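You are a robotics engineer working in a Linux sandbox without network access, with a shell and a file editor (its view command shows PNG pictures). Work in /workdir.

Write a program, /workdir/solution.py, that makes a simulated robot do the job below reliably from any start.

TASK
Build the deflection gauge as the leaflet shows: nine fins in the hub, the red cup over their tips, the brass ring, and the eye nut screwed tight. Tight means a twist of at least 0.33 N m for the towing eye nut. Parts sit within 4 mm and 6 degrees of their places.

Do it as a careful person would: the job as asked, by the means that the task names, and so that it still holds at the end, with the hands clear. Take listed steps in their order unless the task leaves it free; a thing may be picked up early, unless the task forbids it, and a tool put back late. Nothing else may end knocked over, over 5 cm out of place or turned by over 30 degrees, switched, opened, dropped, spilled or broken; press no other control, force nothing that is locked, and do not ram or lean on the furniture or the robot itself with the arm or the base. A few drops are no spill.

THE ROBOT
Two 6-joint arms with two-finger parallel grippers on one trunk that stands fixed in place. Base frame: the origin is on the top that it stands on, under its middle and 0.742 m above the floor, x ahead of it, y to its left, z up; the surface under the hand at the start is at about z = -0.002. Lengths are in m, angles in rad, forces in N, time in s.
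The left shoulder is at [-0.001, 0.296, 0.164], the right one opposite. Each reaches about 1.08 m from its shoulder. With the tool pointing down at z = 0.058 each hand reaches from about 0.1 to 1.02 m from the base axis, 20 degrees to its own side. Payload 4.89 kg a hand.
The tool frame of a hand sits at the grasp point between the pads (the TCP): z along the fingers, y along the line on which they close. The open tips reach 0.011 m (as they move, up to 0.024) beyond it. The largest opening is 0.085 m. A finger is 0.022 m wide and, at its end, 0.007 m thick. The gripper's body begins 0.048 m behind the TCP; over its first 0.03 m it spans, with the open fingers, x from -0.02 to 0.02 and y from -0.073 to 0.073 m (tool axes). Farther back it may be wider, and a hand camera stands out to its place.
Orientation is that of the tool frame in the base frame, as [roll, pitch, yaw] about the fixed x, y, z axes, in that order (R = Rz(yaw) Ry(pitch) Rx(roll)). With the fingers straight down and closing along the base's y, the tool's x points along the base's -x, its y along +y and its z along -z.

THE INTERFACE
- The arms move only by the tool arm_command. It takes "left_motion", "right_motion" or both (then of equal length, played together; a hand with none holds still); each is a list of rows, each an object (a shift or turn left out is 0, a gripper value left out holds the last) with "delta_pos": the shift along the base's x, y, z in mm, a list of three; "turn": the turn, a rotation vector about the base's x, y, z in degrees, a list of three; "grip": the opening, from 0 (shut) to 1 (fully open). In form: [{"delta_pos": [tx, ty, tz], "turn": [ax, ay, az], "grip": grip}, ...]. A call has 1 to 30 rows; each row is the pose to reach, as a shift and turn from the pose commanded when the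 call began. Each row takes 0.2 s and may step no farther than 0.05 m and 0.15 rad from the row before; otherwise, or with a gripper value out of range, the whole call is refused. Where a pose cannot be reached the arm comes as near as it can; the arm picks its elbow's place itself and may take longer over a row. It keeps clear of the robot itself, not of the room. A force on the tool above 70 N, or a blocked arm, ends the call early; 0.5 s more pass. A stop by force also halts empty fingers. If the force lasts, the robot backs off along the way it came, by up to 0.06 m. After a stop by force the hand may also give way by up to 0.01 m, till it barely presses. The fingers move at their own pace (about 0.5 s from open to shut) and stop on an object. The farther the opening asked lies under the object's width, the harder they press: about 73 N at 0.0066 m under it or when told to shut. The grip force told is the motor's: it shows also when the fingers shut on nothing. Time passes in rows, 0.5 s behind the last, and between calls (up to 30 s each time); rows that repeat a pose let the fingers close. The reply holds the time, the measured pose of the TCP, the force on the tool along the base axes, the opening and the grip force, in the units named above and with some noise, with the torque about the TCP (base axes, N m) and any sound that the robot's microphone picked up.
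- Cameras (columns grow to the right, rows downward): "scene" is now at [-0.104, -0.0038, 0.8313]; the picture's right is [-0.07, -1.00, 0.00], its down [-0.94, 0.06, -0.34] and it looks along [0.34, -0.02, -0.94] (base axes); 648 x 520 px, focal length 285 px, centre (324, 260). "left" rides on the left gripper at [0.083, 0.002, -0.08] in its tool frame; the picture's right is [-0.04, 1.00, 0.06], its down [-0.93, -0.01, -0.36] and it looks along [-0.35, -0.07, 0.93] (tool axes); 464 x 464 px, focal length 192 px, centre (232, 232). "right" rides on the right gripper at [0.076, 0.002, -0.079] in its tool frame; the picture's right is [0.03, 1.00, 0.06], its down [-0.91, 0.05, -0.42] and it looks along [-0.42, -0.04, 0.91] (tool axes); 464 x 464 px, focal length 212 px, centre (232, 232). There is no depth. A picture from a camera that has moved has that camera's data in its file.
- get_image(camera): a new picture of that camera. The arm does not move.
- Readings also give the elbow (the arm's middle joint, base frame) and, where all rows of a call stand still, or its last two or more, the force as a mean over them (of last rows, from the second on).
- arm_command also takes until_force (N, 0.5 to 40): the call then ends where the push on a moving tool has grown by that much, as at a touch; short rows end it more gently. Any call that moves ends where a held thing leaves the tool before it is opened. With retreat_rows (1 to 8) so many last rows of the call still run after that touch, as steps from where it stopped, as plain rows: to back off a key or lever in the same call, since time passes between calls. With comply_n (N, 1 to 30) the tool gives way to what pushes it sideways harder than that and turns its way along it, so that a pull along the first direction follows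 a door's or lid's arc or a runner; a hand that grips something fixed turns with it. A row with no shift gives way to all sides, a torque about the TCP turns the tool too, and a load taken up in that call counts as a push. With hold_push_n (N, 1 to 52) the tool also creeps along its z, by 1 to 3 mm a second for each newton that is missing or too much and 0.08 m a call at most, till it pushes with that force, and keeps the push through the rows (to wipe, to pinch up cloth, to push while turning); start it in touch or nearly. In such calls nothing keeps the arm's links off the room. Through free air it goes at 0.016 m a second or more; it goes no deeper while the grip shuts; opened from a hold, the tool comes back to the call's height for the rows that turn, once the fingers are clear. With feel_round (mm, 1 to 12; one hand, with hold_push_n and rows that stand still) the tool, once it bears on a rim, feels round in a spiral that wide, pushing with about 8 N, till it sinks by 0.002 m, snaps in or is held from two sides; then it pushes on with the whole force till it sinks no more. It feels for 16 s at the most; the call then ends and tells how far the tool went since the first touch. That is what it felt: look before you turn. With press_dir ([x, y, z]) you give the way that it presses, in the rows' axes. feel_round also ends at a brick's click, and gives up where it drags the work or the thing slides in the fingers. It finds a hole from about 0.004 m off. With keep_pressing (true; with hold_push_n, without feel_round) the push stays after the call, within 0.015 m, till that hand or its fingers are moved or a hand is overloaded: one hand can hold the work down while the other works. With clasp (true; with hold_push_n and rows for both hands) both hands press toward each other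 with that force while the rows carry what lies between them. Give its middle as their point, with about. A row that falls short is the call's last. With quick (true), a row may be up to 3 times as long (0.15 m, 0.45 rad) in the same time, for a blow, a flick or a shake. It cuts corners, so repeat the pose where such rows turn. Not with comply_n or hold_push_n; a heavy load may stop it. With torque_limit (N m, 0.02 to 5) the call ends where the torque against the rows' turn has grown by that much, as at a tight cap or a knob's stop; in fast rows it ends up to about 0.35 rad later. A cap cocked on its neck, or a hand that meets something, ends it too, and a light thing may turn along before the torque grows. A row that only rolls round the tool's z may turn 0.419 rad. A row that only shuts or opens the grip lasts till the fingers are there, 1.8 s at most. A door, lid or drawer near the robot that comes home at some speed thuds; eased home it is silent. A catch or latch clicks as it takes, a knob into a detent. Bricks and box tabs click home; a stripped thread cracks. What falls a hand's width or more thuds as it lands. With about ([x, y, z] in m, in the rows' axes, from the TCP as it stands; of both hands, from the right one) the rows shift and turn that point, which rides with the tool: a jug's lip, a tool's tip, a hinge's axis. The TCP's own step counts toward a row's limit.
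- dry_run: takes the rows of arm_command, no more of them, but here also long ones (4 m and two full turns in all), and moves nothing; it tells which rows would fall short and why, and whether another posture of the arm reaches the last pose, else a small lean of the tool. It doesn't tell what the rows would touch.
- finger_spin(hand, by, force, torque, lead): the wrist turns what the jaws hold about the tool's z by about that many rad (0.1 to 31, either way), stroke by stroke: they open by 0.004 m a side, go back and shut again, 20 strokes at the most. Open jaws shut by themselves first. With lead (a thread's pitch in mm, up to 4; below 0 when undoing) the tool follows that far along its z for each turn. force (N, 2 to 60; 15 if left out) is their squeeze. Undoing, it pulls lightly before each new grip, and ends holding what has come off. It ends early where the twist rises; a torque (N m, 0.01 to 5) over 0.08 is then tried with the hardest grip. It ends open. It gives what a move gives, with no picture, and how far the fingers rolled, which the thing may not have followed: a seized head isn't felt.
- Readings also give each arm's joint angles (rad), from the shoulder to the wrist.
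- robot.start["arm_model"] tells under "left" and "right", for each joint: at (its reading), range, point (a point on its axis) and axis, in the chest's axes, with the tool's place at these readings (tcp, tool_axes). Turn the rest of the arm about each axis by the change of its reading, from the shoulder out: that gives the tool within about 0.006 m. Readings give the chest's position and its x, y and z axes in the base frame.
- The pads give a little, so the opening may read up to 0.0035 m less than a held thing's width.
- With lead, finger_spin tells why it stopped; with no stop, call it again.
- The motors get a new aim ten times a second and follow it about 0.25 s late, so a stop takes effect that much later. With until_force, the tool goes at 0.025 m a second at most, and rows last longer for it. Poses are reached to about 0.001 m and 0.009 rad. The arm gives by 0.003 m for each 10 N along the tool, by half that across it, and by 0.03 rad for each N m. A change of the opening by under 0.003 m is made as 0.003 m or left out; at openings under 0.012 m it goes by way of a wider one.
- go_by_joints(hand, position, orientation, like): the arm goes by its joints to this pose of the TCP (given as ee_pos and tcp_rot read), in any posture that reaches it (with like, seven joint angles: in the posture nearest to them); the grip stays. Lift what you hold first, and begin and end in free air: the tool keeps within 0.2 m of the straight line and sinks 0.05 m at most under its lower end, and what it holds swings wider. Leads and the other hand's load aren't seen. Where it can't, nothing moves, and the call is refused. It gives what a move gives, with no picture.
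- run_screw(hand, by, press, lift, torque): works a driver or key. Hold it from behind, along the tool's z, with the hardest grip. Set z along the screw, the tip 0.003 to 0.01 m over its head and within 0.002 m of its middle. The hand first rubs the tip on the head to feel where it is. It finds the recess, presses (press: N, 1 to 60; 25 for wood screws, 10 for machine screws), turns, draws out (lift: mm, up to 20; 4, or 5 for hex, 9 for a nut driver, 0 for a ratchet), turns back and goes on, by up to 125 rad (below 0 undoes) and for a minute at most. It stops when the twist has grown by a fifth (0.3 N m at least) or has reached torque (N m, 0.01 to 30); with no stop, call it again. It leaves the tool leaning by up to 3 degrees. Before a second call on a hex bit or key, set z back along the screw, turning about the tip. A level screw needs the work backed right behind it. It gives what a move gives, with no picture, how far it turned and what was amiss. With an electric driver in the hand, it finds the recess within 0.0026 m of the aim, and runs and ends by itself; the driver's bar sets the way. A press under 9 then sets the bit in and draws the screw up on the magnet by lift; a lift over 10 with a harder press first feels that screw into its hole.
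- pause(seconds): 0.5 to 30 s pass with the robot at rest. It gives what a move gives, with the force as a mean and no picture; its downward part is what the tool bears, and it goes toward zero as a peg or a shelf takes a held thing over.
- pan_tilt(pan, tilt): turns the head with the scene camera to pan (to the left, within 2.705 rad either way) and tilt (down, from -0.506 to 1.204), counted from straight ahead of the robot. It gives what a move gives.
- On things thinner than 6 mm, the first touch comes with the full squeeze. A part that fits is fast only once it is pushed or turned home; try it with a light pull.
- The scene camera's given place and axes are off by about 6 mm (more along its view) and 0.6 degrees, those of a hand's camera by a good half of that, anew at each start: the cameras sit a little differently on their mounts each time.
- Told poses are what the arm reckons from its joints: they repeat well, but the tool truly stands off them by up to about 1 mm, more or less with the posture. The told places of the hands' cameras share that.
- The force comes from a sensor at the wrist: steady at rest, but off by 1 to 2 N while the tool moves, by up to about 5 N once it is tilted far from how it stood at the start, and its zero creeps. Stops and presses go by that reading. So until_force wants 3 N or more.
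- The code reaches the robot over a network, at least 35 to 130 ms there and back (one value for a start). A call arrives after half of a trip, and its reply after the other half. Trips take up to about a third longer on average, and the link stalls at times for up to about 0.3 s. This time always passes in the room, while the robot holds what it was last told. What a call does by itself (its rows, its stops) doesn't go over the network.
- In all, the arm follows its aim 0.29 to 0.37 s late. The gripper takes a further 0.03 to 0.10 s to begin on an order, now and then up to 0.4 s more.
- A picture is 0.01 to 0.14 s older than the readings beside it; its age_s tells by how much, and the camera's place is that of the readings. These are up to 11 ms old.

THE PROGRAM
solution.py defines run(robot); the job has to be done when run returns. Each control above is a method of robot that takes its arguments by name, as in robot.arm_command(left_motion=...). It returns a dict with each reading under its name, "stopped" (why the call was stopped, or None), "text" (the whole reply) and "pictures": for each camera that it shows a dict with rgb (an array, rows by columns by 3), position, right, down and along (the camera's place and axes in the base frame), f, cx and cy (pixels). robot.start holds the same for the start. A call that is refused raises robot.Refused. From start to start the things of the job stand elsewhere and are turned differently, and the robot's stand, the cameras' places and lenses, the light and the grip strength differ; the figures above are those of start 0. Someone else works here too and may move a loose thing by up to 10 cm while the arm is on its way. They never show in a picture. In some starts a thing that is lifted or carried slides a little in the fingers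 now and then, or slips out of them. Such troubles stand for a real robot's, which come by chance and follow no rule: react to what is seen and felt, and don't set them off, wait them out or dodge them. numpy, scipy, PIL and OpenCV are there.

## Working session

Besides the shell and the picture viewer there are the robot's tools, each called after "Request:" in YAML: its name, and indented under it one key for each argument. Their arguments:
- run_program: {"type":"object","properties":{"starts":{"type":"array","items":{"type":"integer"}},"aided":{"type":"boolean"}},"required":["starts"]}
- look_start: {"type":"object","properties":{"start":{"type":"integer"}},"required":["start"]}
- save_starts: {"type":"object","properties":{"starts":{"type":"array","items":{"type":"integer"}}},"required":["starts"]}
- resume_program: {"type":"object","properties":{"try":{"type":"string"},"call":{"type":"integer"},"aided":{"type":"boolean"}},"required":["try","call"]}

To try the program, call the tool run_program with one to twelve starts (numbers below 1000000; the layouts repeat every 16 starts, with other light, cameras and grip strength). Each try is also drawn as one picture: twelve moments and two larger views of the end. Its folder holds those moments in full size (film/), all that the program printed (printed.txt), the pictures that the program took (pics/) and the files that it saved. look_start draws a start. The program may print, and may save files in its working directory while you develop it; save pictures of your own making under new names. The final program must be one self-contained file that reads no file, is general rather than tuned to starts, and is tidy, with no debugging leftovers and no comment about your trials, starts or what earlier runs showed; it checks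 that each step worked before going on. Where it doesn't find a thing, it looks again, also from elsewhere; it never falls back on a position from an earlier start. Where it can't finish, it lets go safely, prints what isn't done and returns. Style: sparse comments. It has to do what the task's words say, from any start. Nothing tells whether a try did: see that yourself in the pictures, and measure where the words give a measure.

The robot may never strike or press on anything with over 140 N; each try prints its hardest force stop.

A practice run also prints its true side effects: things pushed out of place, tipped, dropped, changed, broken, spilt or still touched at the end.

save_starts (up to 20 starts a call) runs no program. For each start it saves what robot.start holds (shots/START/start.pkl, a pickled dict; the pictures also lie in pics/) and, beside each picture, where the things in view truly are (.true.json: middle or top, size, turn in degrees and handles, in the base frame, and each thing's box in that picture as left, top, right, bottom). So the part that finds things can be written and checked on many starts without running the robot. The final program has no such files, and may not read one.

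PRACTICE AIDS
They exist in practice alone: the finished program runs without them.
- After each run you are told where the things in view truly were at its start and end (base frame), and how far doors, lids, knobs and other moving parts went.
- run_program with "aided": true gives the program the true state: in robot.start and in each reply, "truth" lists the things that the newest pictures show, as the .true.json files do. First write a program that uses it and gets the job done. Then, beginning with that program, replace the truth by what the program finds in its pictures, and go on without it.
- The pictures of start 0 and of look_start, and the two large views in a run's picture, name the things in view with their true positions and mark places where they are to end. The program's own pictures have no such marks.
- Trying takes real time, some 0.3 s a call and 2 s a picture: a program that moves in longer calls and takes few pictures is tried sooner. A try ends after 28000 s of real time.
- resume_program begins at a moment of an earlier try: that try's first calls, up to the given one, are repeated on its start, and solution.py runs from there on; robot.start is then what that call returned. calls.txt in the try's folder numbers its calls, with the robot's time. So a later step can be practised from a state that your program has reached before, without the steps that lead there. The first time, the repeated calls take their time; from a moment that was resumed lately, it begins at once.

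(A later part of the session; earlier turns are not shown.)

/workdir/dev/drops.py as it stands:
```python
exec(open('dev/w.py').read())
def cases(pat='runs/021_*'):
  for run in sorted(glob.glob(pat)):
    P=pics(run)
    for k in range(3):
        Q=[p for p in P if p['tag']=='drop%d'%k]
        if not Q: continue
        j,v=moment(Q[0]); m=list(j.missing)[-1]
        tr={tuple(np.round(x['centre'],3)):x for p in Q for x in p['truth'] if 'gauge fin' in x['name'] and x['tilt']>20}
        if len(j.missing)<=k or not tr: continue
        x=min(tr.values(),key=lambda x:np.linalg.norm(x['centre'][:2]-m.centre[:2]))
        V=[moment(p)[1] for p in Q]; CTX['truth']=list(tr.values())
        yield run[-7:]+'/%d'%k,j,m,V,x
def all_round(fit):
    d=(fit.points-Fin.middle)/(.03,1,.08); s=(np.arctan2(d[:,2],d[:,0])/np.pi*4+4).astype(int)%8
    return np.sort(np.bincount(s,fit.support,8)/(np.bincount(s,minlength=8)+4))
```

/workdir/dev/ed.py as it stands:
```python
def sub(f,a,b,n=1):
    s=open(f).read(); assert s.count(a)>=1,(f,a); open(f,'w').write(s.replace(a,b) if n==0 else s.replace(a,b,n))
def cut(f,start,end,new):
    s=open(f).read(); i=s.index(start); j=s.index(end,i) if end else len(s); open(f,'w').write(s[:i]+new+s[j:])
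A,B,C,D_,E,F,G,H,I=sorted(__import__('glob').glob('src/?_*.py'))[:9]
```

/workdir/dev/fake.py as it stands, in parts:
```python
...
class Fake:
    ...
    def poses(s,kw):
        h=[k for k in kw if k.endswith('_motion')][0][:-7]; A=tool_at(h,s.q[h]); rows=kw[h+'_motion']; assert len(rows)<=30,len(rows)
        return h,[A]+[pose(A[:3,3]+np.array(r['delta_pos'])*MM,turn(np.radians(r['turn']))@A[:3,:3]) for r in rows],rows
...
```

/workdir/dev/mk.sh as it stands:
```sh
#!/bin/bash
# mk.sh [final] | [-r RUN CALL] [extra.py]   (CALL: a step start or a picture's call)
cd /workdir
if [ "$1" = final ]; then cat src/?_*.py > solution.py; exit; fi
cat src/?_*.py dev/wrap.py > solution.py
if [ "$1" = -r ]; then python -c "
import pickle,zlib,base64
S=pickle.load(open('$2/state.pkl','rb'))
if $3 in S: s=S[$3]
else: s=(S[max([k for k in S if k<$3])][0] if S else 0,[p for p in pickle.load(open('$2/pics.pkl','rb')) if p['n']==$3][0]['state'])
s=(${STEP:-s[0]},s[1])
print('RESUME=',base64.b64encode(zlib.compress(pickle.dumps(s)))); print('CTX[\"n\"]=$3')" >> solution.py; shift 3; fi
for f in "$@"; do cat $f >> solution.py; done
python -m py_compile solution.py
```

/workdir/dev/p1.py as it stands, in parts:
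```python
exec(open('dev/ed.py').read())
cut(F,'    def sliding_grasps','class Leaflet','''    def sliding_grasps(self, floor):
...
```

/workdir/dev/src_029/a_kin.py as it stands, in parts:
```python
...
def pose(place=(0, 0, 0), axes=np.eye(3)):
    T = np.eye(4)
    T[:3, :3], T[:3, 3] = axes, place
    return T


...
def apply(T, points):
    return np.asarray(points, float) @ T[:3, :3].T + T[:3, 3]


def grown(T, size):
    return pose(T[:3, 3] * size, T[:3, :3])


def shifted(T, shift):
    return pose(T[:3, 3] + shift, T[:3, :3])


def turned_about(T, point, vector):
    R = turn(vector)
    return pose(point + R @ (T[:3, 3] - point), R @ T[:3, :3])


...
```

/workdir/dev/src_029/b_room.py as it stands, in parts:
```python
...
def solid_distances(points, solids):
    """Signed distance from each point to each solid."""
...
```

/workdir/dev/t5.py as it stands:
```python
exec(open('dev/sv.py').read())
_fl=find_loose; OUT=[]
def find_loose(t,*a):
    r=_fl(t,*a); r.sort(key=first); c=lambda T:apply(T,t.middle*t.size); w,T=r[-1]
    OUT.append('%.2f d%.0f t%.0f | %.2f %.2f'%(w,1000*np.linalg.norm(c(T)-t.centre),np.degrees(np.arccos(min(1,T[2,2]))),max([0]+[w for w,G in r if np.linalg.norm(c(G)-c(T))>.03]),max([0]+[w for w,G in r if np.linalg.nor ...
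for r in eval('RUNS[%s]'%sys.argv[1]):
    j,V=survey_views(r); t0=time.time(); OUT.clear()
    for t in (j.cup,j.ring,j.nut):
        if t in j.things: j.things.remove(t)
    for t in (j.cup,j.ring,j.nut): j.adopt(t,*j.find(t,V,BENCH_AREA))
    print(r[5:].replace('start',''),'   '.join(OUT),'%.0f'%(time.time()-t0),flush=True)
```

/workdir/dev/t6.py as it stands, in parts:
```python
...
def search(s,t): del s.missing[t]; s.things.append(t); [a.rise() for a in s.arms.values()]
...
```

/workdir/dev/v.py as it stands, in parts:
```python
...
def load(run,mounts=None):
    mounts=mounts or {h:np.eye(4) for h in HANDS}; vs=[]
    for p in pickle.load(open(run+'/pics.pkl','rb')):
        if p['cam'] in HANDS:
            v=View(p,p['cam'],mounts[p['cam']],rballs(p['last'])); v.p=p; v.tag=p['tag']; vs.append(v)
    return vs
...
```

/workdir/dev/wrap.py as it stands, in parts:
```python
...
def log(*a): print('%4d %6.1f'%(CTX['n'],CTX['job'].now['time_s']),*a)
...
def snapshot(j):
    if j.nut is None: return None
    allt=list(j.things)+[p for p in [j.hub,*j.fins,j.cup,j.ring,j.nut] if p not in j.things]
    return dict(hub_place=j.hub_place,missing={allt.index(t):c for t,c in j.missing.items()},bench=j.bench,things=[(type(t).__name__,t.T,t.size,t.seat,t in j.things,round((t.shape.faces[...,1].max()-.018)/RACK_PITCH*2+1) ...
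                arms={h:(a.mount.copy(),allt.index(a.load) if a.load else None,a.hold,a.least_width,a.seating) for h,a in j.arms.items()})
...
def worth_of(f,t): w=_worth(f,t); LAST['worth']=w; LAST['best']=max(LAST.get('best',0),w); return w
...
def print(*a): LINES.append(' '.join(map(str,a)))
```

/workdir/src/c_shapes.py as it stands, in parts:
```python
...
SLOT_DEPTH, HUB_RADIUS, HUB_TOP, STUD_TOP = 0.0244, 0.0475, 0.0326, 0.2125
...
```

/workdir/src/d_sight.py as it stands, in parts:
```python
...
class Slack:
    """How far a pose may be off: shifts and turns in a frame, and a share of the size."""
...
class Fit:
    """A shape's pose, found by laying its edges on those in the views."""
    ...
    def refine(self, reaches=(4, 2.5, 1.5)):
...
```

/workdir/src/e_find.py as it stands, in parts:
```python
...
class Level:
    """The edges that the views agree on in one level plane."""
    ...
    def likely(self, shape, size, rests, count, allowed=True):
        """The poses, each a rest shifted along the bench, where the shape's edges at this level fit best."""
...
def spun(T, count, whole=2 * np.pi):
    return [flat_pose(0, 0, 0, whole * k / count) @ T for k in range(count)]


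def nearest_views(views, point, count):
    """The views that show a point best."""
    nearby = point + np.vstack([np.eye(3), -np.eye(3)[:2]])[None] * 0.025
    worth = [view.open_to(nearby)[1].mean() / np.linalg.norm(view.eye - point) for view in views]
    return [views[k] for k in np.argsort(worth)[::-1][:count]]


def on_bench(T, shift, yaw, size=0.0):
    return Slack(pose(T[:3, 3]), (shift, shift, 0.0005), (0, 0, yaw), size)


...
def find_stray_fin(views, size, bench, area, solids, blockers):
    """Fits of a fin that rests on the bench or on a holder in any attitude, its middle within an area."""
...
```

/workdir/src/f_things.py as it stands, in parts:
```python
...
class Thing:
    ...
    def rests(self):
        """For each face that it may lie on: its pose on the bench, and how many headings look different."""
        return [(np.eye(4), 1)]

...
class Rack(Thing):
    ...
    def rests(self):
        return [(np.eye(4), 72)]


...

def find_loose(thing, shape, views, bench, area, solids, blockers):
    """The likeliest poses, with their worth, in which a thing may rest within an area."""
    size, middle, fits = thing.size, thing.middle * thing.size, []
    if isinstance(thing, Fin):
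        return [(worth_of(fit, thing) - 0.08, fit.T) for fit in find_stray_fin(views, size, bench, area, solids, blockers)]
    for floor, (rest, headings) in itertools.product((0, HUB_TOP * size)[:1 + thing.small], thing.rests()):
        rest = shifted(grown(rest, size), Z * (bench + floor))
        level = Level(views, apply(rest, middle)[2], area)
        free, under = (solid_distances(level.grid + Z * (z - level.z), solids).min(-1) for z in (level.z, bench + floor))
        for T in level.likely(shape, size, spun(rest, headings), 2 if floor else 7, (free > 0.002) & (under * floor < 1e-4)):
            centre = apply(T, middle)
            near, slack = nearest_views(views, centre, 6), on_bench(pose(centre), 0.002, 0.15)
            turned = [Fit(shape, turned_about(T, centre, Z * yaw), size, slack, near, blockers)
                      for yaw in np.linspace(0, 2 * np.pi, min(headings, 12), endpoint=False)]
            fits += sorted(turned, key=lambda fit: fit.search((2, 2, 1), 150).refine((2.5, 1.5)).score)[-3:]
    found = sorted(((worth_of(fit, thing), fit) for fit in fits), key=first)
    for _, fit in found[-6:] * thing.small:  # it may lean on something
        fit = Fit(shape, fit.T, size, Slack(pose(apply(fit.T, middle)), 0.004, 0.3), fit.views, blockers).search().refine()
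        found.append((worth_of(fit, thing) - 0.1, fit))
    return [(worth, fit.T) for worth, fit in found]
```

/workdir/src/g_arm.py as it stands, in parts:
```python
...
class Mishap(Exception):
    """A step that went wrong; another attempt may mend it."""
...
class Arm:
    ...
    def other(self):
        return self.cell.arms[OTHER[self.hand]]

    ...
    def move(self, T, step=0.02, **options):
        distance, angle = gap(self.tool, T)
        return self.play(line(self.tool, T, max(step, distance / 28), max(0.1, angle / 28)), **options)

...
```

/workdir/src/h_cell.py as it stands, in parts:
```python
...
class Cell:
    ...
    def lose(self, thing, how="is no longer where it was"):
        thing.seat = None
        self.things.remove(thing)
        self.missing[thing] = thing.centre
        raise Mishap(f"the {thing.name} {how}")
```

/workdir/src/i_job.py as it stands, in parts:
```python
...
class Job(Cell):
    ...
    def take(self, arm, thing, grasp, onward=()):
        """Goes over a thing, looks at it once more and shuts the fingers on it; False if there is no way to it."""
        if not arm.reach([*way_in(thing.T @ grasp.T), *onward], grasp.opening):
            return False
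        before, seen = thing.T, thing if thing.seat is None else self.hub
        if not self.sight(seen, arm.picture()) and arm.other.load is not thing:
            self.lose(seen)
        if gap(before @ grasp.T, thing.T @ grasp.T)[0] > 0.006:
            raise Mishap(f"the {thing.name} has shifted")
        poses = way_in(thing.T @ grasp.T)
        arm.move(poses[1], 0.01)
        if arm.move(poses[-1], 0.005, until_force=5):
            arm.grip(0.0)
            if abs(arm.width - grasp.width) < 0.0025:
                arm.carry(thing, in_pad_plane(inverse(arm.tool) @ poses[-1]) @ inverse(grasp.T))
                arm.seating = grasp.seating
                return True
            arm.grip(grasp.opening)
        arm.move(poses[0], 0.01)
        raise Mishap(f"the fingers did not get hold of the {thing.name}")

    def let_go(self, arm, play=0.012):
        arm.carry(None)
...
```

```bash
cd /workdir && python - <<'EOF'
exec(open('dev/ed.py').read())
cut(F,'def find_loose(',None,'''def find_loose(thing, shape, views, bench, area, solids, blockers):
    """The likeliest poses, with their worth, in which a thing may rest within an area."""
    def rated(fit, doubt=0.0):
        centre = apply(fit.T, middle)
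        return worth_of(fit, thing) - doubt - 2.5 * (centre[2] - lowest) - (solid_distances(centre, solids).min() < 0), fit

    size, middle, fits = thing.size, thing.middle * thing.size, []
    if isinstance(thing, Fin):
        return [(worth_of(fit, thing) - 0.08, fit.T) for fit in find_stray_fin(views, size, bench, area, solids, blockers)]
    lowest = bench + apply(thing.rests()[0][0], thing.middle)[2] * size
    for floor, (rest, headings) in itertools.product((0, HUB_TOP * size)[:1 + thing.small], thing.rests()):
        rest = shifted(grown(rest, size), Z * (bench + floor))
        level = Level(views, apply(rest, middle)[2], area)
        free, under = (solid_distances(level.grid + Z * (z - level.z), solids).min(-1) for z in (level.z, bench + floor))
        for T in level.likely(shape, size, spun(rest, headings), 2 if floor else 7, (free > 0.002) & (under * floor < 1e-4)):
            centre = apply(T, middle)
            near, slack = nearest_views(views, centre, 6), on_bench(pose(centre), 0.002, 0.15)
            turned = [Fit(shape, turned_about(T, centre, Z * yaw), size, slack, near, blockers)
                      for yaw in np.linspace(0, 2 * np.pi, min(headings, 12), endpoint=False)]
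            fits += sorted(turned, key=lambda fit: fit.search((2, 2, 1), 150).refine((2.5, 1.5)).score)[-3:]
    found = sorted(map(rated, fits), key=first)
    for _, fit in found[-6:] * thing.small:  # it may lean on something
        slack = Slack(pose(apply(fit.T, middle)), 0.004, 0.3)
        found.append(rated(Fit(shape, fit.T, size, slack, fit.views, blockers).search().refine(), 0.1))
    return [(worth, fit.T) for worth, fit in found]
''')
sub(I,'''        arm.move(poses[0], 0.01)
        raise Mishap(f"the fingers did not get hold of the {thing.name}")''','''        arm.move(poses[0], 0.01)
        if thing.seat is None and arm.other.load is not thing:
            self.lose(thing, "was missed by the fingers")
        raise Mishap(f"the fingers did not get hold of the {thing.name}")''')
EOF
export OMP_NUM_THREADS=1 OPENBLAS_NUM_THREADS=1; (timeout 560 python dev/t5.py 1::8 > /tmp/a.txt 2>&1 &  timeout 560 python dev/t5.py 6::8 > /tmp/b.txt 2>&1; wait); cat /tmp/a.txt /tmp/b.txt; cat dev/t.py dev/ff.sh dev/t6.py dev/x2.py
```

```text
029_33 0.93 d0 t0 | 0.25 0.74   0.75 d0 t0 | 0.44 0.37   0.51 d0 t103 | 0.18 0.00 50
031_52 0.71 d0 t0 | 0.36 0.53   0.71 d0 t0 | 0.35 0.10   0.71 d0 t103 | 0.22 0.00 49
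031_55 0.74 d0 t0 | 0.32 0.55   0.64 d0 t0 | 0.27 0.00   0.79 d0 t103 | 0.28 0.00 49
022_27 0.86 d0 t0 | 0.24 0.69   0.55 d0 t0 | 0.28 0.00   0.55 d2 t103 | 0.24 0.00 46
031_51 0.82 d0 t0 | 0.25 0.58   0.70 d0 t0 | 0.31 0.00   0.62 d0 t103 | 0.21 0.00 50
031_54 0.69 d0 t0 | 0.27 0.53   0.64 d0 t0 | 0.31 0.42   0.63 d0 t103 | 0.24 0.00 49
029_41 0.78 d0 t0 | 0.24 0.60   0.57 d0 t0 | 0.44 0.00   0.61 d0 t103 | 0.16 0.27 50
031_46 0.87 d0 t0 | 0.30 0.65   0.69 d0 t0 | 0.44 0.00   0.61 d0 t103 | 0.27 0.29 49
exec(open('dev/drops.py').read())
TR=pickle.load(open('dev/drops_true.pkl','rb'))
for name,j,fin,V,x in itertools.islice(cases(),int(sys.argv[1]),None,2):
    c=fin.centre; t=time.time(); V=V[:3]
    F=find_stray_fin(V,fin.size,j.bench,c[:2]+[[-.14],[.14]],j.solids([fin])+TRUNK+FEET['left']+FEET['right'],j.blockers([fin]))
    err=lambda f:1000*np.abs(apply(f.T,FIN_CORNERS)-apply(TR[name],FIN_CORNERS)).max()
    good=[k for k,f in enumerate(F) if err(f)<5]; s=''
    for f in [max([f for f in F if (err(f)<5)==g],key=lambda f:f.score*f.cover,default=None) for g in (True,False)]:
        s+=' | %.2f %.2f %d err %.0f'%(f.cover,f.score,f.count,err(f)) if f else ' | -'
    print(name,x['tilt'],x['centre'][2],round(time.time()-t,1),s,good,flush=True)
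export OMP_NUM_THREADS=1 OPENBLAS_NUM_THREADS=1
python dev/fake.py 0::2 > dev/f0.txt 2>&1 & python dev/fake.py 1::2 > dev/f1.txt 2>&1; wait; cat dev/f0.txt dev/f1.txt | cut -c1-230 | tail -${1:-20}
# planning test: one part lying at random places
exec(open('dev/fake.py').read().replace("__main__","x"))
seed=int(sys.argv[1]); rng=np.random.default_rng(seed); kind=sys.argv[2]
def search(s,t): del s.missing[t]; s.things.append(t); [a.rise() for a in s.arms.values()]
Dry.search=search
for trial in range(int(sys.argv[3])):
    r=SURV[rng.integers(15)]; j=make(r); j.place_hub(); j.stand_back(); j.notes=[]
    order=[j.fins[i] for i in rng.permutation(9)]; n=8 if kind=='fin' else 9; k0=rng.integers(9)
    for k,f in enumerate(order[:n]): f.seat=grown(HUB_SEATS[(k0+k)%9],f.size); f.T=j.hub.T@f.seat
    part=order[n] if kind=='fin' else getattr(j,kind); home=part.centre
    for p in (j.cup,j.ring,j.nut)[:{'fin':0,'cup':0,'ring':1,'nut':2}[kind]]: p.seat=j.seats(p)[0][1]; p.T=j.hub.T@p.seat
    while True:
        c=home+(j.hub.centre-home)*rng.uniform()+rng.normal(0,.07,3)
        if kind=='fin':
            rest=[pose(Z*.0025,turn(X*np.pi/2)),pose(Z*.0025,turn(-X*np.pi/2)),pose(Z*.06,turn(Y*np.pi/2))][rng.integers(3)]
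        else: R=part.rests(); rest=R[int(rng.uniform()<.3)*(len(R)-1)][0]
        part.T=flat_pose(0,0,j.bench,rng.uniform(0,7))@grown(rest,part.size); part.T=shifted(part.T,(c-part.centre)*(1,1,0))
        if solid_distances(part.balls(part.T)[:,:3],j.solids([part])+FIXED).min()>0 and -0.04<c[0]<(.36 if r.endswith('13') else .5): break
    t0=time.time(); ok=False; T0=part.T
    for _ in range(7):
        try: j.fetch([part]); ok=True; break
        except Mishap as e:
            j.notes.append('<%s>'%str(e)[:22])
            if 'open' in str(e): j.search(part)
            elif 'make way' not in str(e): break
    print('OK ' if ok else 'BAD',r[14:],c[:2],'z %.3f'%apply(T0,part.middle*part.size)[2],''.join(j.notes),'cpu %d'%(time.time()-t0),flush=True)
def experiment(job):
    rng=np.random.default_rng(int(job.hub.size*1e6)); job.attempt(job.place_hub)
    def drop():
        fins=[f for f in job.fins if f.seat is None]
        arm=job.pick_up([fins[i] for i in rng.permutation(len(fins))[:3]]); fin=arm.load
        T=turned_about(shifted(arm.tool,rng.uniform((-.008,-.008,-.015),(.008,.008,.005))),fin.centre,rng.normal(0,.03,3))
        arm.move(T); arm.carry(None); arm.grip(0.02); arm.grip(0.0)
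        job.things.remove(fin); job.missing[fin]=fin.centre; return fin
    for k in range(3):
        CTX['tag']='drop%d'%k
        try: fin=drop()
        except Mishap as e: log(e); fin=list(job.missing)[0]
        STATE[CTX['n']]=(2,snapshot(job)); log('STEP dropped')
        if not job.attempt(lambda:fin.seat is not None or job.set_part([fin],job.poke_fin)):
            log('FAILED',k)
            if job.missing or job.holder(fin): break
    job.attempt(job.stand_back,False); log('DONE')
```

```bash
cd /workdir && grep -h -B3 "slipped out" runs/0[2-3]*/log.txt | grep -v "^--" | cut -c1-170 | head -70; cat dev/fake.py
```

```text
 253  484.0   sight red cup True worth 1.02 pic 49 score 0.72 n 151 [-0.2  0.1  0.1] [0. 0. 0.] TRUE-own [-0.3  0.3 -0.6] tilt 0/0
 256  490.2  take right red cup True cost 0.00 [0.0156 0.2546 0.0054] w 33.9/34.2 F [ 1.5 -0.6  2.5] 54.9
 257  490.2    NOTE stopped in row 8 (right hand): the held thing left the tool; the commanded pose is now the measured one
Trying again: the red cup slipped out of the fingers.
 319  596.4   sight eye nut True worth 0.50 pic 61 score 0.40 n 104 [-0.  -1.3  0.2] [ 2.6 -0.  -0.6] 
 322  602.4  take left eye nut True cost -0.20 [ 0.2725 -0.2298  0.0006] w 27.9/27.8 F [0.  0.6 1. ] 54.6
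 323  602.4    NOTE stopped in row 8 (left hand): the held thing left the tool; the commanded pose is now the measured one
Trying again: the eye nut slipped out of the fingers.
  54  122.8   sight fin True worth 0.65 pic 17 score 0.64 n 73 [ 0.2 -0.1  0. ] [0.1 0.  0.1] TRUE-own [-0.7  0.4 -0.1] tilt 0/0
  57  129.0  take right fin True cost 0.20 [0.206  0.2857 0.0765] w 4.5/4.4 F [-0.6  0.5 -0.1] 39.8
  58  129.0    NOTE stopped in row 8 (right hand): the held thing left the tool; the commanded pose is now the measured one
Trying again: the fin slipped out of the fingers.
 258  481.0   sight fin True worth 0.69 pic 56 score 0.72 n 86 [0.4 0.  0.3] [-0.7 -0.2 -0.7] TRUE-own [ 0.1  0.  -0.1] tilt 0/0
 261  487.2  take right fin True cost 0.00 [ 0.0831 -0.0311  0.0766] w 53.8/53.3 F [ 0.7 -0.7 -1.1] 42.6
 262  487.2    NOTE stopped in row 6 (right hand): the held thing left the tool; the commanded pose is now the measured one
Trying again: the fin slipped out of the fingers.
 257  528.4   sight fin True worth 0.60 pic 49 score 0.55 n 61 [-0.  0.  0.] [-0.1 -0.   0.1] TRUE-own [-0.1 -0.6 -0.4] tilt 0/0
 260  534.9  take left fin True cost 2.27 [0.2244 0.4785 0.0895] w 5.3/5.2 F [0.  0.3 0. ] 34.0
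 261  534.9    NOTE stopped in row 8 (left hand): the held thing left the tool; the commanded pose is now the measured one
Trying again: the fin slipped out of the fingers.
 262  535.3   sight fin True worth 0.62 pic 51 score 0.62 n 94 [ 0.2 -0.2  0. ] [-0.4  0.1 -0.5] TRUE-own [0.4 0.  0.3] tilt 0/0
 265  542.0  take right fin True cost 0.20 [0.2746 0.2536 0.0867] w 5.2/5.0 F [0.6 0.8 0.3] 91.4
 268  544.4    NOTE stopped in row 5 (right hand): the held thing left the tool; the commanded pose is now the measured one
Trouble: the fin slipped out of the fingers.
  69  146.7   sight fin True worth 0.56 pic 18 score 0.56 n 76 [ 0.1 -0.2  0. ] [-0.   0.1 -0.1] TRUE-own [0.7 0.5 0.1] tilt 0/0
  72  152.9  take left fin True cost 0.70 [ 0.1856 -0.1677  0.091 ] w 5.3/5.1 F [ 1.5  1.2 -2.5] 42.0
  73  152.9    NOTE stopped in row 8 (left hand): the held thing left the tool; the commanded pose is now the measured one
Trouble: the fin slipped out of the fingers.
Trouble: the fin cannot be passed to the other hand.
 197  387.0 FAILED fin 7
 203  398.6    NOTE stopped in row 3 (left hand): the held thing left the tool; the commanded pose is now the measured one
Trouble: the fin slipped out of the fingers.
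 346  686.0   sight brass ring True worth 0.71 pic 65 score 0.70 n 105 [-0.8  0.3 -0. ] [0. 0. 0.] 
 349  692.3  take right brass ring True cost 0.00 [-0.0041 -0.1374 -0.0009] w 38.0/38.3 F [-0.3 -1.1 -0.5] 81.4
 355  699.4    NOTE stopped in row 7 (right hand): the held thing left the tool; the commanded pose is now the measured one
Trouble: the brass ring slipped out of the fingers.
# kinematic stand-in: planning only, perception = belief
import sys,glob,pickle,time,traceback
for f in sorted(glob.glob('src/?_*.py')): exec(compile(open(f).read(),f,'exec'))
np.set_printoptions(precision=3,suppress=True,linewidth=200)
class Fake:
    class Refused(Exception): pass
    def __init__(s,last):
        s.q={h:np.delete(last[h+'_joint angles'],2) for h in HANDS}; s.w={h:.016 for h in HANDS}; s.t=0; s.calls=0; s.start=s.reply(); s.want={}
    def reply(s,stopped=None):
        r={'stopped':stopped,'time_s':s.t,'text':''}
        for h in HANDS:
            T=tool_at(h,s.q[h]); r.update({h+'_ee_pos':T[:3,3],h+'_tcp_rot':Rotation.from_matrix(T[:3,:3]).as_euler('xyz'),h+'_joint angles':np.insert(s.q[h],2,0),h+'_width':s.w[h],h+'_contact_force':np.zeros(3),h+'_moment':np.zeros(3)})
        return r
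    def poses(s,kw):
        h=[k for k in kw if k.endswith('_motion')][0][:-7]; A=tool_at(h,s.q[h]); rows=kw[h+'_motion']; assert len(rows)<=30,len(rows)
        return h,[A]+[pose(A[:3,3]+np.array(r['delta_pos'])*MM,turn(np.radians(r['turn']))@A[:3,:3]) for r in rows],rows
    def dry_run(s,**kw):
        h,P,_=s.poses(kw); return {'text':'every row' if all(joints_for(h,T) is not None for T in P[1:]) else 'no'}
    def arm_command(s,**kw):
        h,P,rows=s.poses(kw); s.calls+=1; s.t+=.2*len(rows)+.6
        g=np.array([gap(A,B) for A,B in zip(P,P[1:])]).max(0); assert g[0]<=.05 and g[1]<=.42,g
        s.q[h]=joints_for(h,P[-1]); assert s.q[h] is not None
        if 'grip' in rows[-1]: s.w[h]=rows[-1]['grip']*FULL_OPEN or s.want[h]
        return s.reply()
class Dry(Job):
    def sight(s,t,v): return True
    def measure_hold(s,*a): pass
    def trim_hold(s,*a): pass
    def slid(s,a,v): return a.load
    def catch_thread(s,arm,home,mouth,_): arm.move(shifted(home,Z*.003)); u=arm.roll_left; s.roll(arm,u/2); s.roll(arm,u/2); return True
    def roll(s,*a,**k): super().roll(*a,**k); return 'torque_limit' not in k
    def pull_tight(s,*a): return True
    def lower(s,arm,home,heights,force): arm.move(home); s.now['stopped']='x'; return 0.
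    def take(s,arm,t,g,*x):
        s.robot.want[arm.hand]=g.width; r=super().take(arm,t,g,*x); s.notes.append('%s%s%s'%(arm.hand[0].upper(),'%.1f'%g.cost if g.cost else '','' if r else '!')); return r
Arm.picture=lambda s:None
SURV=sorted(glob.glob('runs/01[45]_*'),key=lambda r:int(r.split('start')[1])%16)
def make(r):
    z,th,last=pickle.load(open(r+'/scene.pkl','rb')); j=Dry(Fake(last)); j.bench=z; j.notes=[]
    for k,T,s,slots in th:
        t=Rack(T,s,slots) if k=='Rack' else globals()[k](T,s); j.things.append(t)
        if k=='Leaflet': j.bounds=BOUNDS+t.surroundings()
        if k=='Fin': j.fins.append(t)
        elif k in('Hub','Cup','Ring','Nut'): setattr(j,k.lower(),t)
    return j
def play(j,name):
    t0=time.time(); h0=j.hub.T[:2,3].copy(); ok=True
    try:
        for n,step in j.steps()[1:]+[('back',j.stand_back)]:
            step(); j.notes.append('|')
    except Mishap as e: j.notes.append('FAIL %s: %s'%(n,e)); ok=False
    print(name,h0,j.hub.T[:2,3],''.join(j.notes),'sim %d calls %d cpu %d'%(j.robot.t,j.robot.calls,time.time()-t0),flush=True); return ok
if __name__=='__main__':
    for r in eval('SURV[%s]'%sys.argv[1]): play(make(r),r[14:])
```

```bash
cd /workdir && sed -i 's/f.score\*f.cover/f.score*min(1,f.count\/80)/; s/%(f.cover,f.score/%(0,f.score/' dev/t.py && export OMP_NUM_THREADS=1 OPENBLAS_NUM_THREADS=1; (timeout 560 python dev/t.py 0 > /tmp/a.txt 2>&1 &  timeout 560 python dev/t.py 1 > /tmp/b.txt 2>&1; wait); cat /tmp/a.txt /tmp/b.txt | cut -c1-150
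```

```text
_start0/0 90 0.028 12.5  | 0.00 0.65 294 err 1 | 0.00 0.62 309 err 158 [20, 24, 28, 32]
_start1/0 95 0.029 12.5  | 0.00 0.64 301 err 1 | 0.00 0.60 293 err 158 [0, 1, 2, 3]
_start3/0 104 0.009 13.2  | 0.00 0.60 307 err 0 | 0.00 0.56 176 err 231 [0, 1]
_start5/0 90 0.0 13.3  | 0.00 0.74 286 err 0 | 0.00 0.55 285 err 22 [0, 1, 2, 3, 34]
_start6/0 90 0.001 13.5  | - | 0.00 0.39 264 err 282 []
_start8/0 90 0.026 13.1  | 0.00 0.75 296 err 4 | 0.00 0.75 286 err 171 [20, 24, 30]
_start8/2 92 0.032 13.3  | 0.00 0.65 289 err 2 | 0.00 0.64 252 err 161 [0, 28, 29, 32, 33]
_start0/1 87 0.036 12.7  | 0.00 0.65 274 err 1 | 0.00 0.64 265 err 166 [20, 30, 34]
_start1/1 106 0.016 12.9  | 0.00 0.63 244 err 0 | 0.00 0.54 140 err 23 [0, 1, 2, 3, 22, 30, 34]
_start3/1 104 0.009 13.9  | 0.00 0.63 300 err 1 | 0.00 0.55 273 err 13 [0, 1, 2, 3, 22, 26, 30, 34]
_start5/1 91 0.004 12.9  | 0.00 0.67 229 err 0 | 0.00 0.49 242 err 160 [0, 1, 2, 3, 4]
_start6/1 90 0.026 14.0  | 0.00 0.72 316 err 1 | 0.00 0.67 307 err 165 [0, 1, 28, 32]
_start8/1 90 0.0 12.3  | 0.00 0.74 204 err 1 | 0.00 0.57 203 err 161 [0, 1, 2, 3, 22]
```

```bash
cd /workdir && cat > dev/x3.py <<'EOF'

# ---- dev only: injected drops
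DR={'rng':None,'left':{},'due':None}
FIN_SHARE=FIN_SHARE_; SMALL=SMALL_
_take=Job.take
def take(s,arm,thing,grasp,*onward):
    r=_take(s,arm,thing,grasp,*onward); DR['due']=None
    rng=DR['rng']=DR['rng'] or np.random.default_rng(int(abs(s.bench)*1e8))
    if r and not onward and thing.seat is None:
        left=DR['left'].setdefault(thing,SMALL if thing.small else int(rng.uniform()<FIN_SHARE))
        if left: DR['due']=[arm,thing,0 if rng.uniform()<.4 else int(rng.integers(1,3))]
    return r
Job.take=take
_play=Arm.play
def play(s,poses,opening=None,**o):
    d=DR['due']
    if d and d[0] is s and s.load is d[1] and s.other.load is not s.load and opening is None and not o and s.load.seat is None:
        lift=np.ptp([T[:2,3] for T in [s.tool,*poses]],axis=0).max()<.005
        if d[2]==0:
            DR['due']=None; DR['left'][d[1]]-=1
            _play(s,poses if lift else poses[:DR['rng'].integers(1,len(poses)+1)])
            log('STEP drop',s.load.name,s.load.centre); print('Trouble: INJECT',CTX['n'])
            _play(s,[s.tool]*3,s.width+.008); poses,opening=[s.tool]*3,0.0
            try: return _play(s,poses,opening)
            finally: STATE[CTX['n']]=(max(k for k,_ in STATE.values()),snapshot(s.cell))
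        d[2]-=1
    return _play(s,poses,opening,**o)
Arm.play=play
EOF
sed 's/FIN_SHARE_/0/; s/SMALL_/1/' dev/x3.py > /tmp/x3a.py; bash dev/mk.sh /tmp/x3a.py; bash dev/ff.sh
```

```text
0 [0.188 0.033] [0.188 0.033] |L|L0.2|L0.2|L0.2|L0.2|L0.2|L0.5|R0.2|R0.2|R|L|L-0.2RL||| sim 437 calls 189 cpu 17
18 [0.193 0.017] [0.193 0.017] |L|L0.2|L0.2|L0.2|L0.2|L0.2|R0.2|R0.2|R0.2|R0.4|L|L-0.2RL||| sim 434 calls 185 cpu 16
4 [0.13  0.126] [0.13  0.126] |R|R0.2|L0.2|L0.5|L0.2|R0.5|R0.2|R1.6|RL0.5|R|R|L-0.2RL||| sim 435 calls 194 cpu 15
6 [0.208 0.123] [0.208 0.123] |L|L0.2|R0.7|R0.2|R0.2|R0.2|R|L0.5|L0.2|L0.4|L0.4|R-0.2LR||| sim 425 calls 184 cpu 15
8 [ 0.114 -0.026] [0.18 0.06] R|R|R0.2|L0.2|R0.2|R0.2|R0.2|R0.2|R0.2|R|L0.4|R|L-0.2RL0.4||| sim 450 calls 196 cpu 16
10 [ 0.128 -0.007] [ 0.19 -0.01] L|L|L0.2|L0.7|L0.5|L0.2|L0.2|L0.2|R0.7|R0.2|R0.4|L|L0.8RL||| sim 445 calls 194 cpu 16
13 [0.214 0.123] [0.2  0.11] L|R0.8|R1.1|R0.2|R0.2|R0.5|R|R0.5|R0.2|R|R|R|R-0.2LR||| sim 403 calls 179 cpu 11
15 [0.133 0.015] [0.18 0.02] L|L|L0.2|L0.2|L0.2|L|R0.5|R0.2|R0.2|R0.2|R0.4|L|L0.0RL||| sim 413 calls 192 cpu 14
1 [0.158 0.007] [0.19 0.01] L|L|L0.7|L0.7|L0.2|L0.7|L|R0.2|R0.2|R0.2|R|L|L0.2RL||| sim 437 calls 199 cpu 16
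3 [0.148 0.101] [0.148 0.101] |R|R0.2|R0.2|R0.2|L0.2|L0.5|L0.2|L0.2|R0.5|R|L|L-0.2RL0.4||| sim 417 calls 188 cpu 15
5 [ 0.126 -0.011] [0.19 0.03] L|L|L0.2|L0.2|L0.2|L0.2|L0.5|L0.2|L0.2|R|R|R0.4|LRL||| sim 450 calls 200 cpu 14
7 [0.092 0.191] [0.15 0.11] L|L|L0.7|L0.7|R0.7|R0.7|L0.2|L0.2|L0.7|L2.3|R|R|R-0.2LR||| sim 451 calls 194 cpu 13
9 [ 0.112 -0.002] [ 0.18 -0.06] L|L|L0.5|L0.2|L0.2|R0.2|R0.2|L0.2|L0.2|L0.5|R|R|L0.5RL||| sim 418 calls 189 cpu 16
11 [0.148 0.043] [0.18 0.04] L|L|L0.2|L0.2|L0.2|L0.2|L0.2|R0.2|R0.2|R0.5|L|L0.4|R0.1LR||| sim 398 calls 188 cpu 14
14 [0.184 0.006] [0.19 0.01] L|L|L0.2|L0.2|L0.5|L0.2|L0.2|R0.2|R0.2|R0.2|R|L|R-0.2LR||| sim 433 calls 193 cpu 14
```

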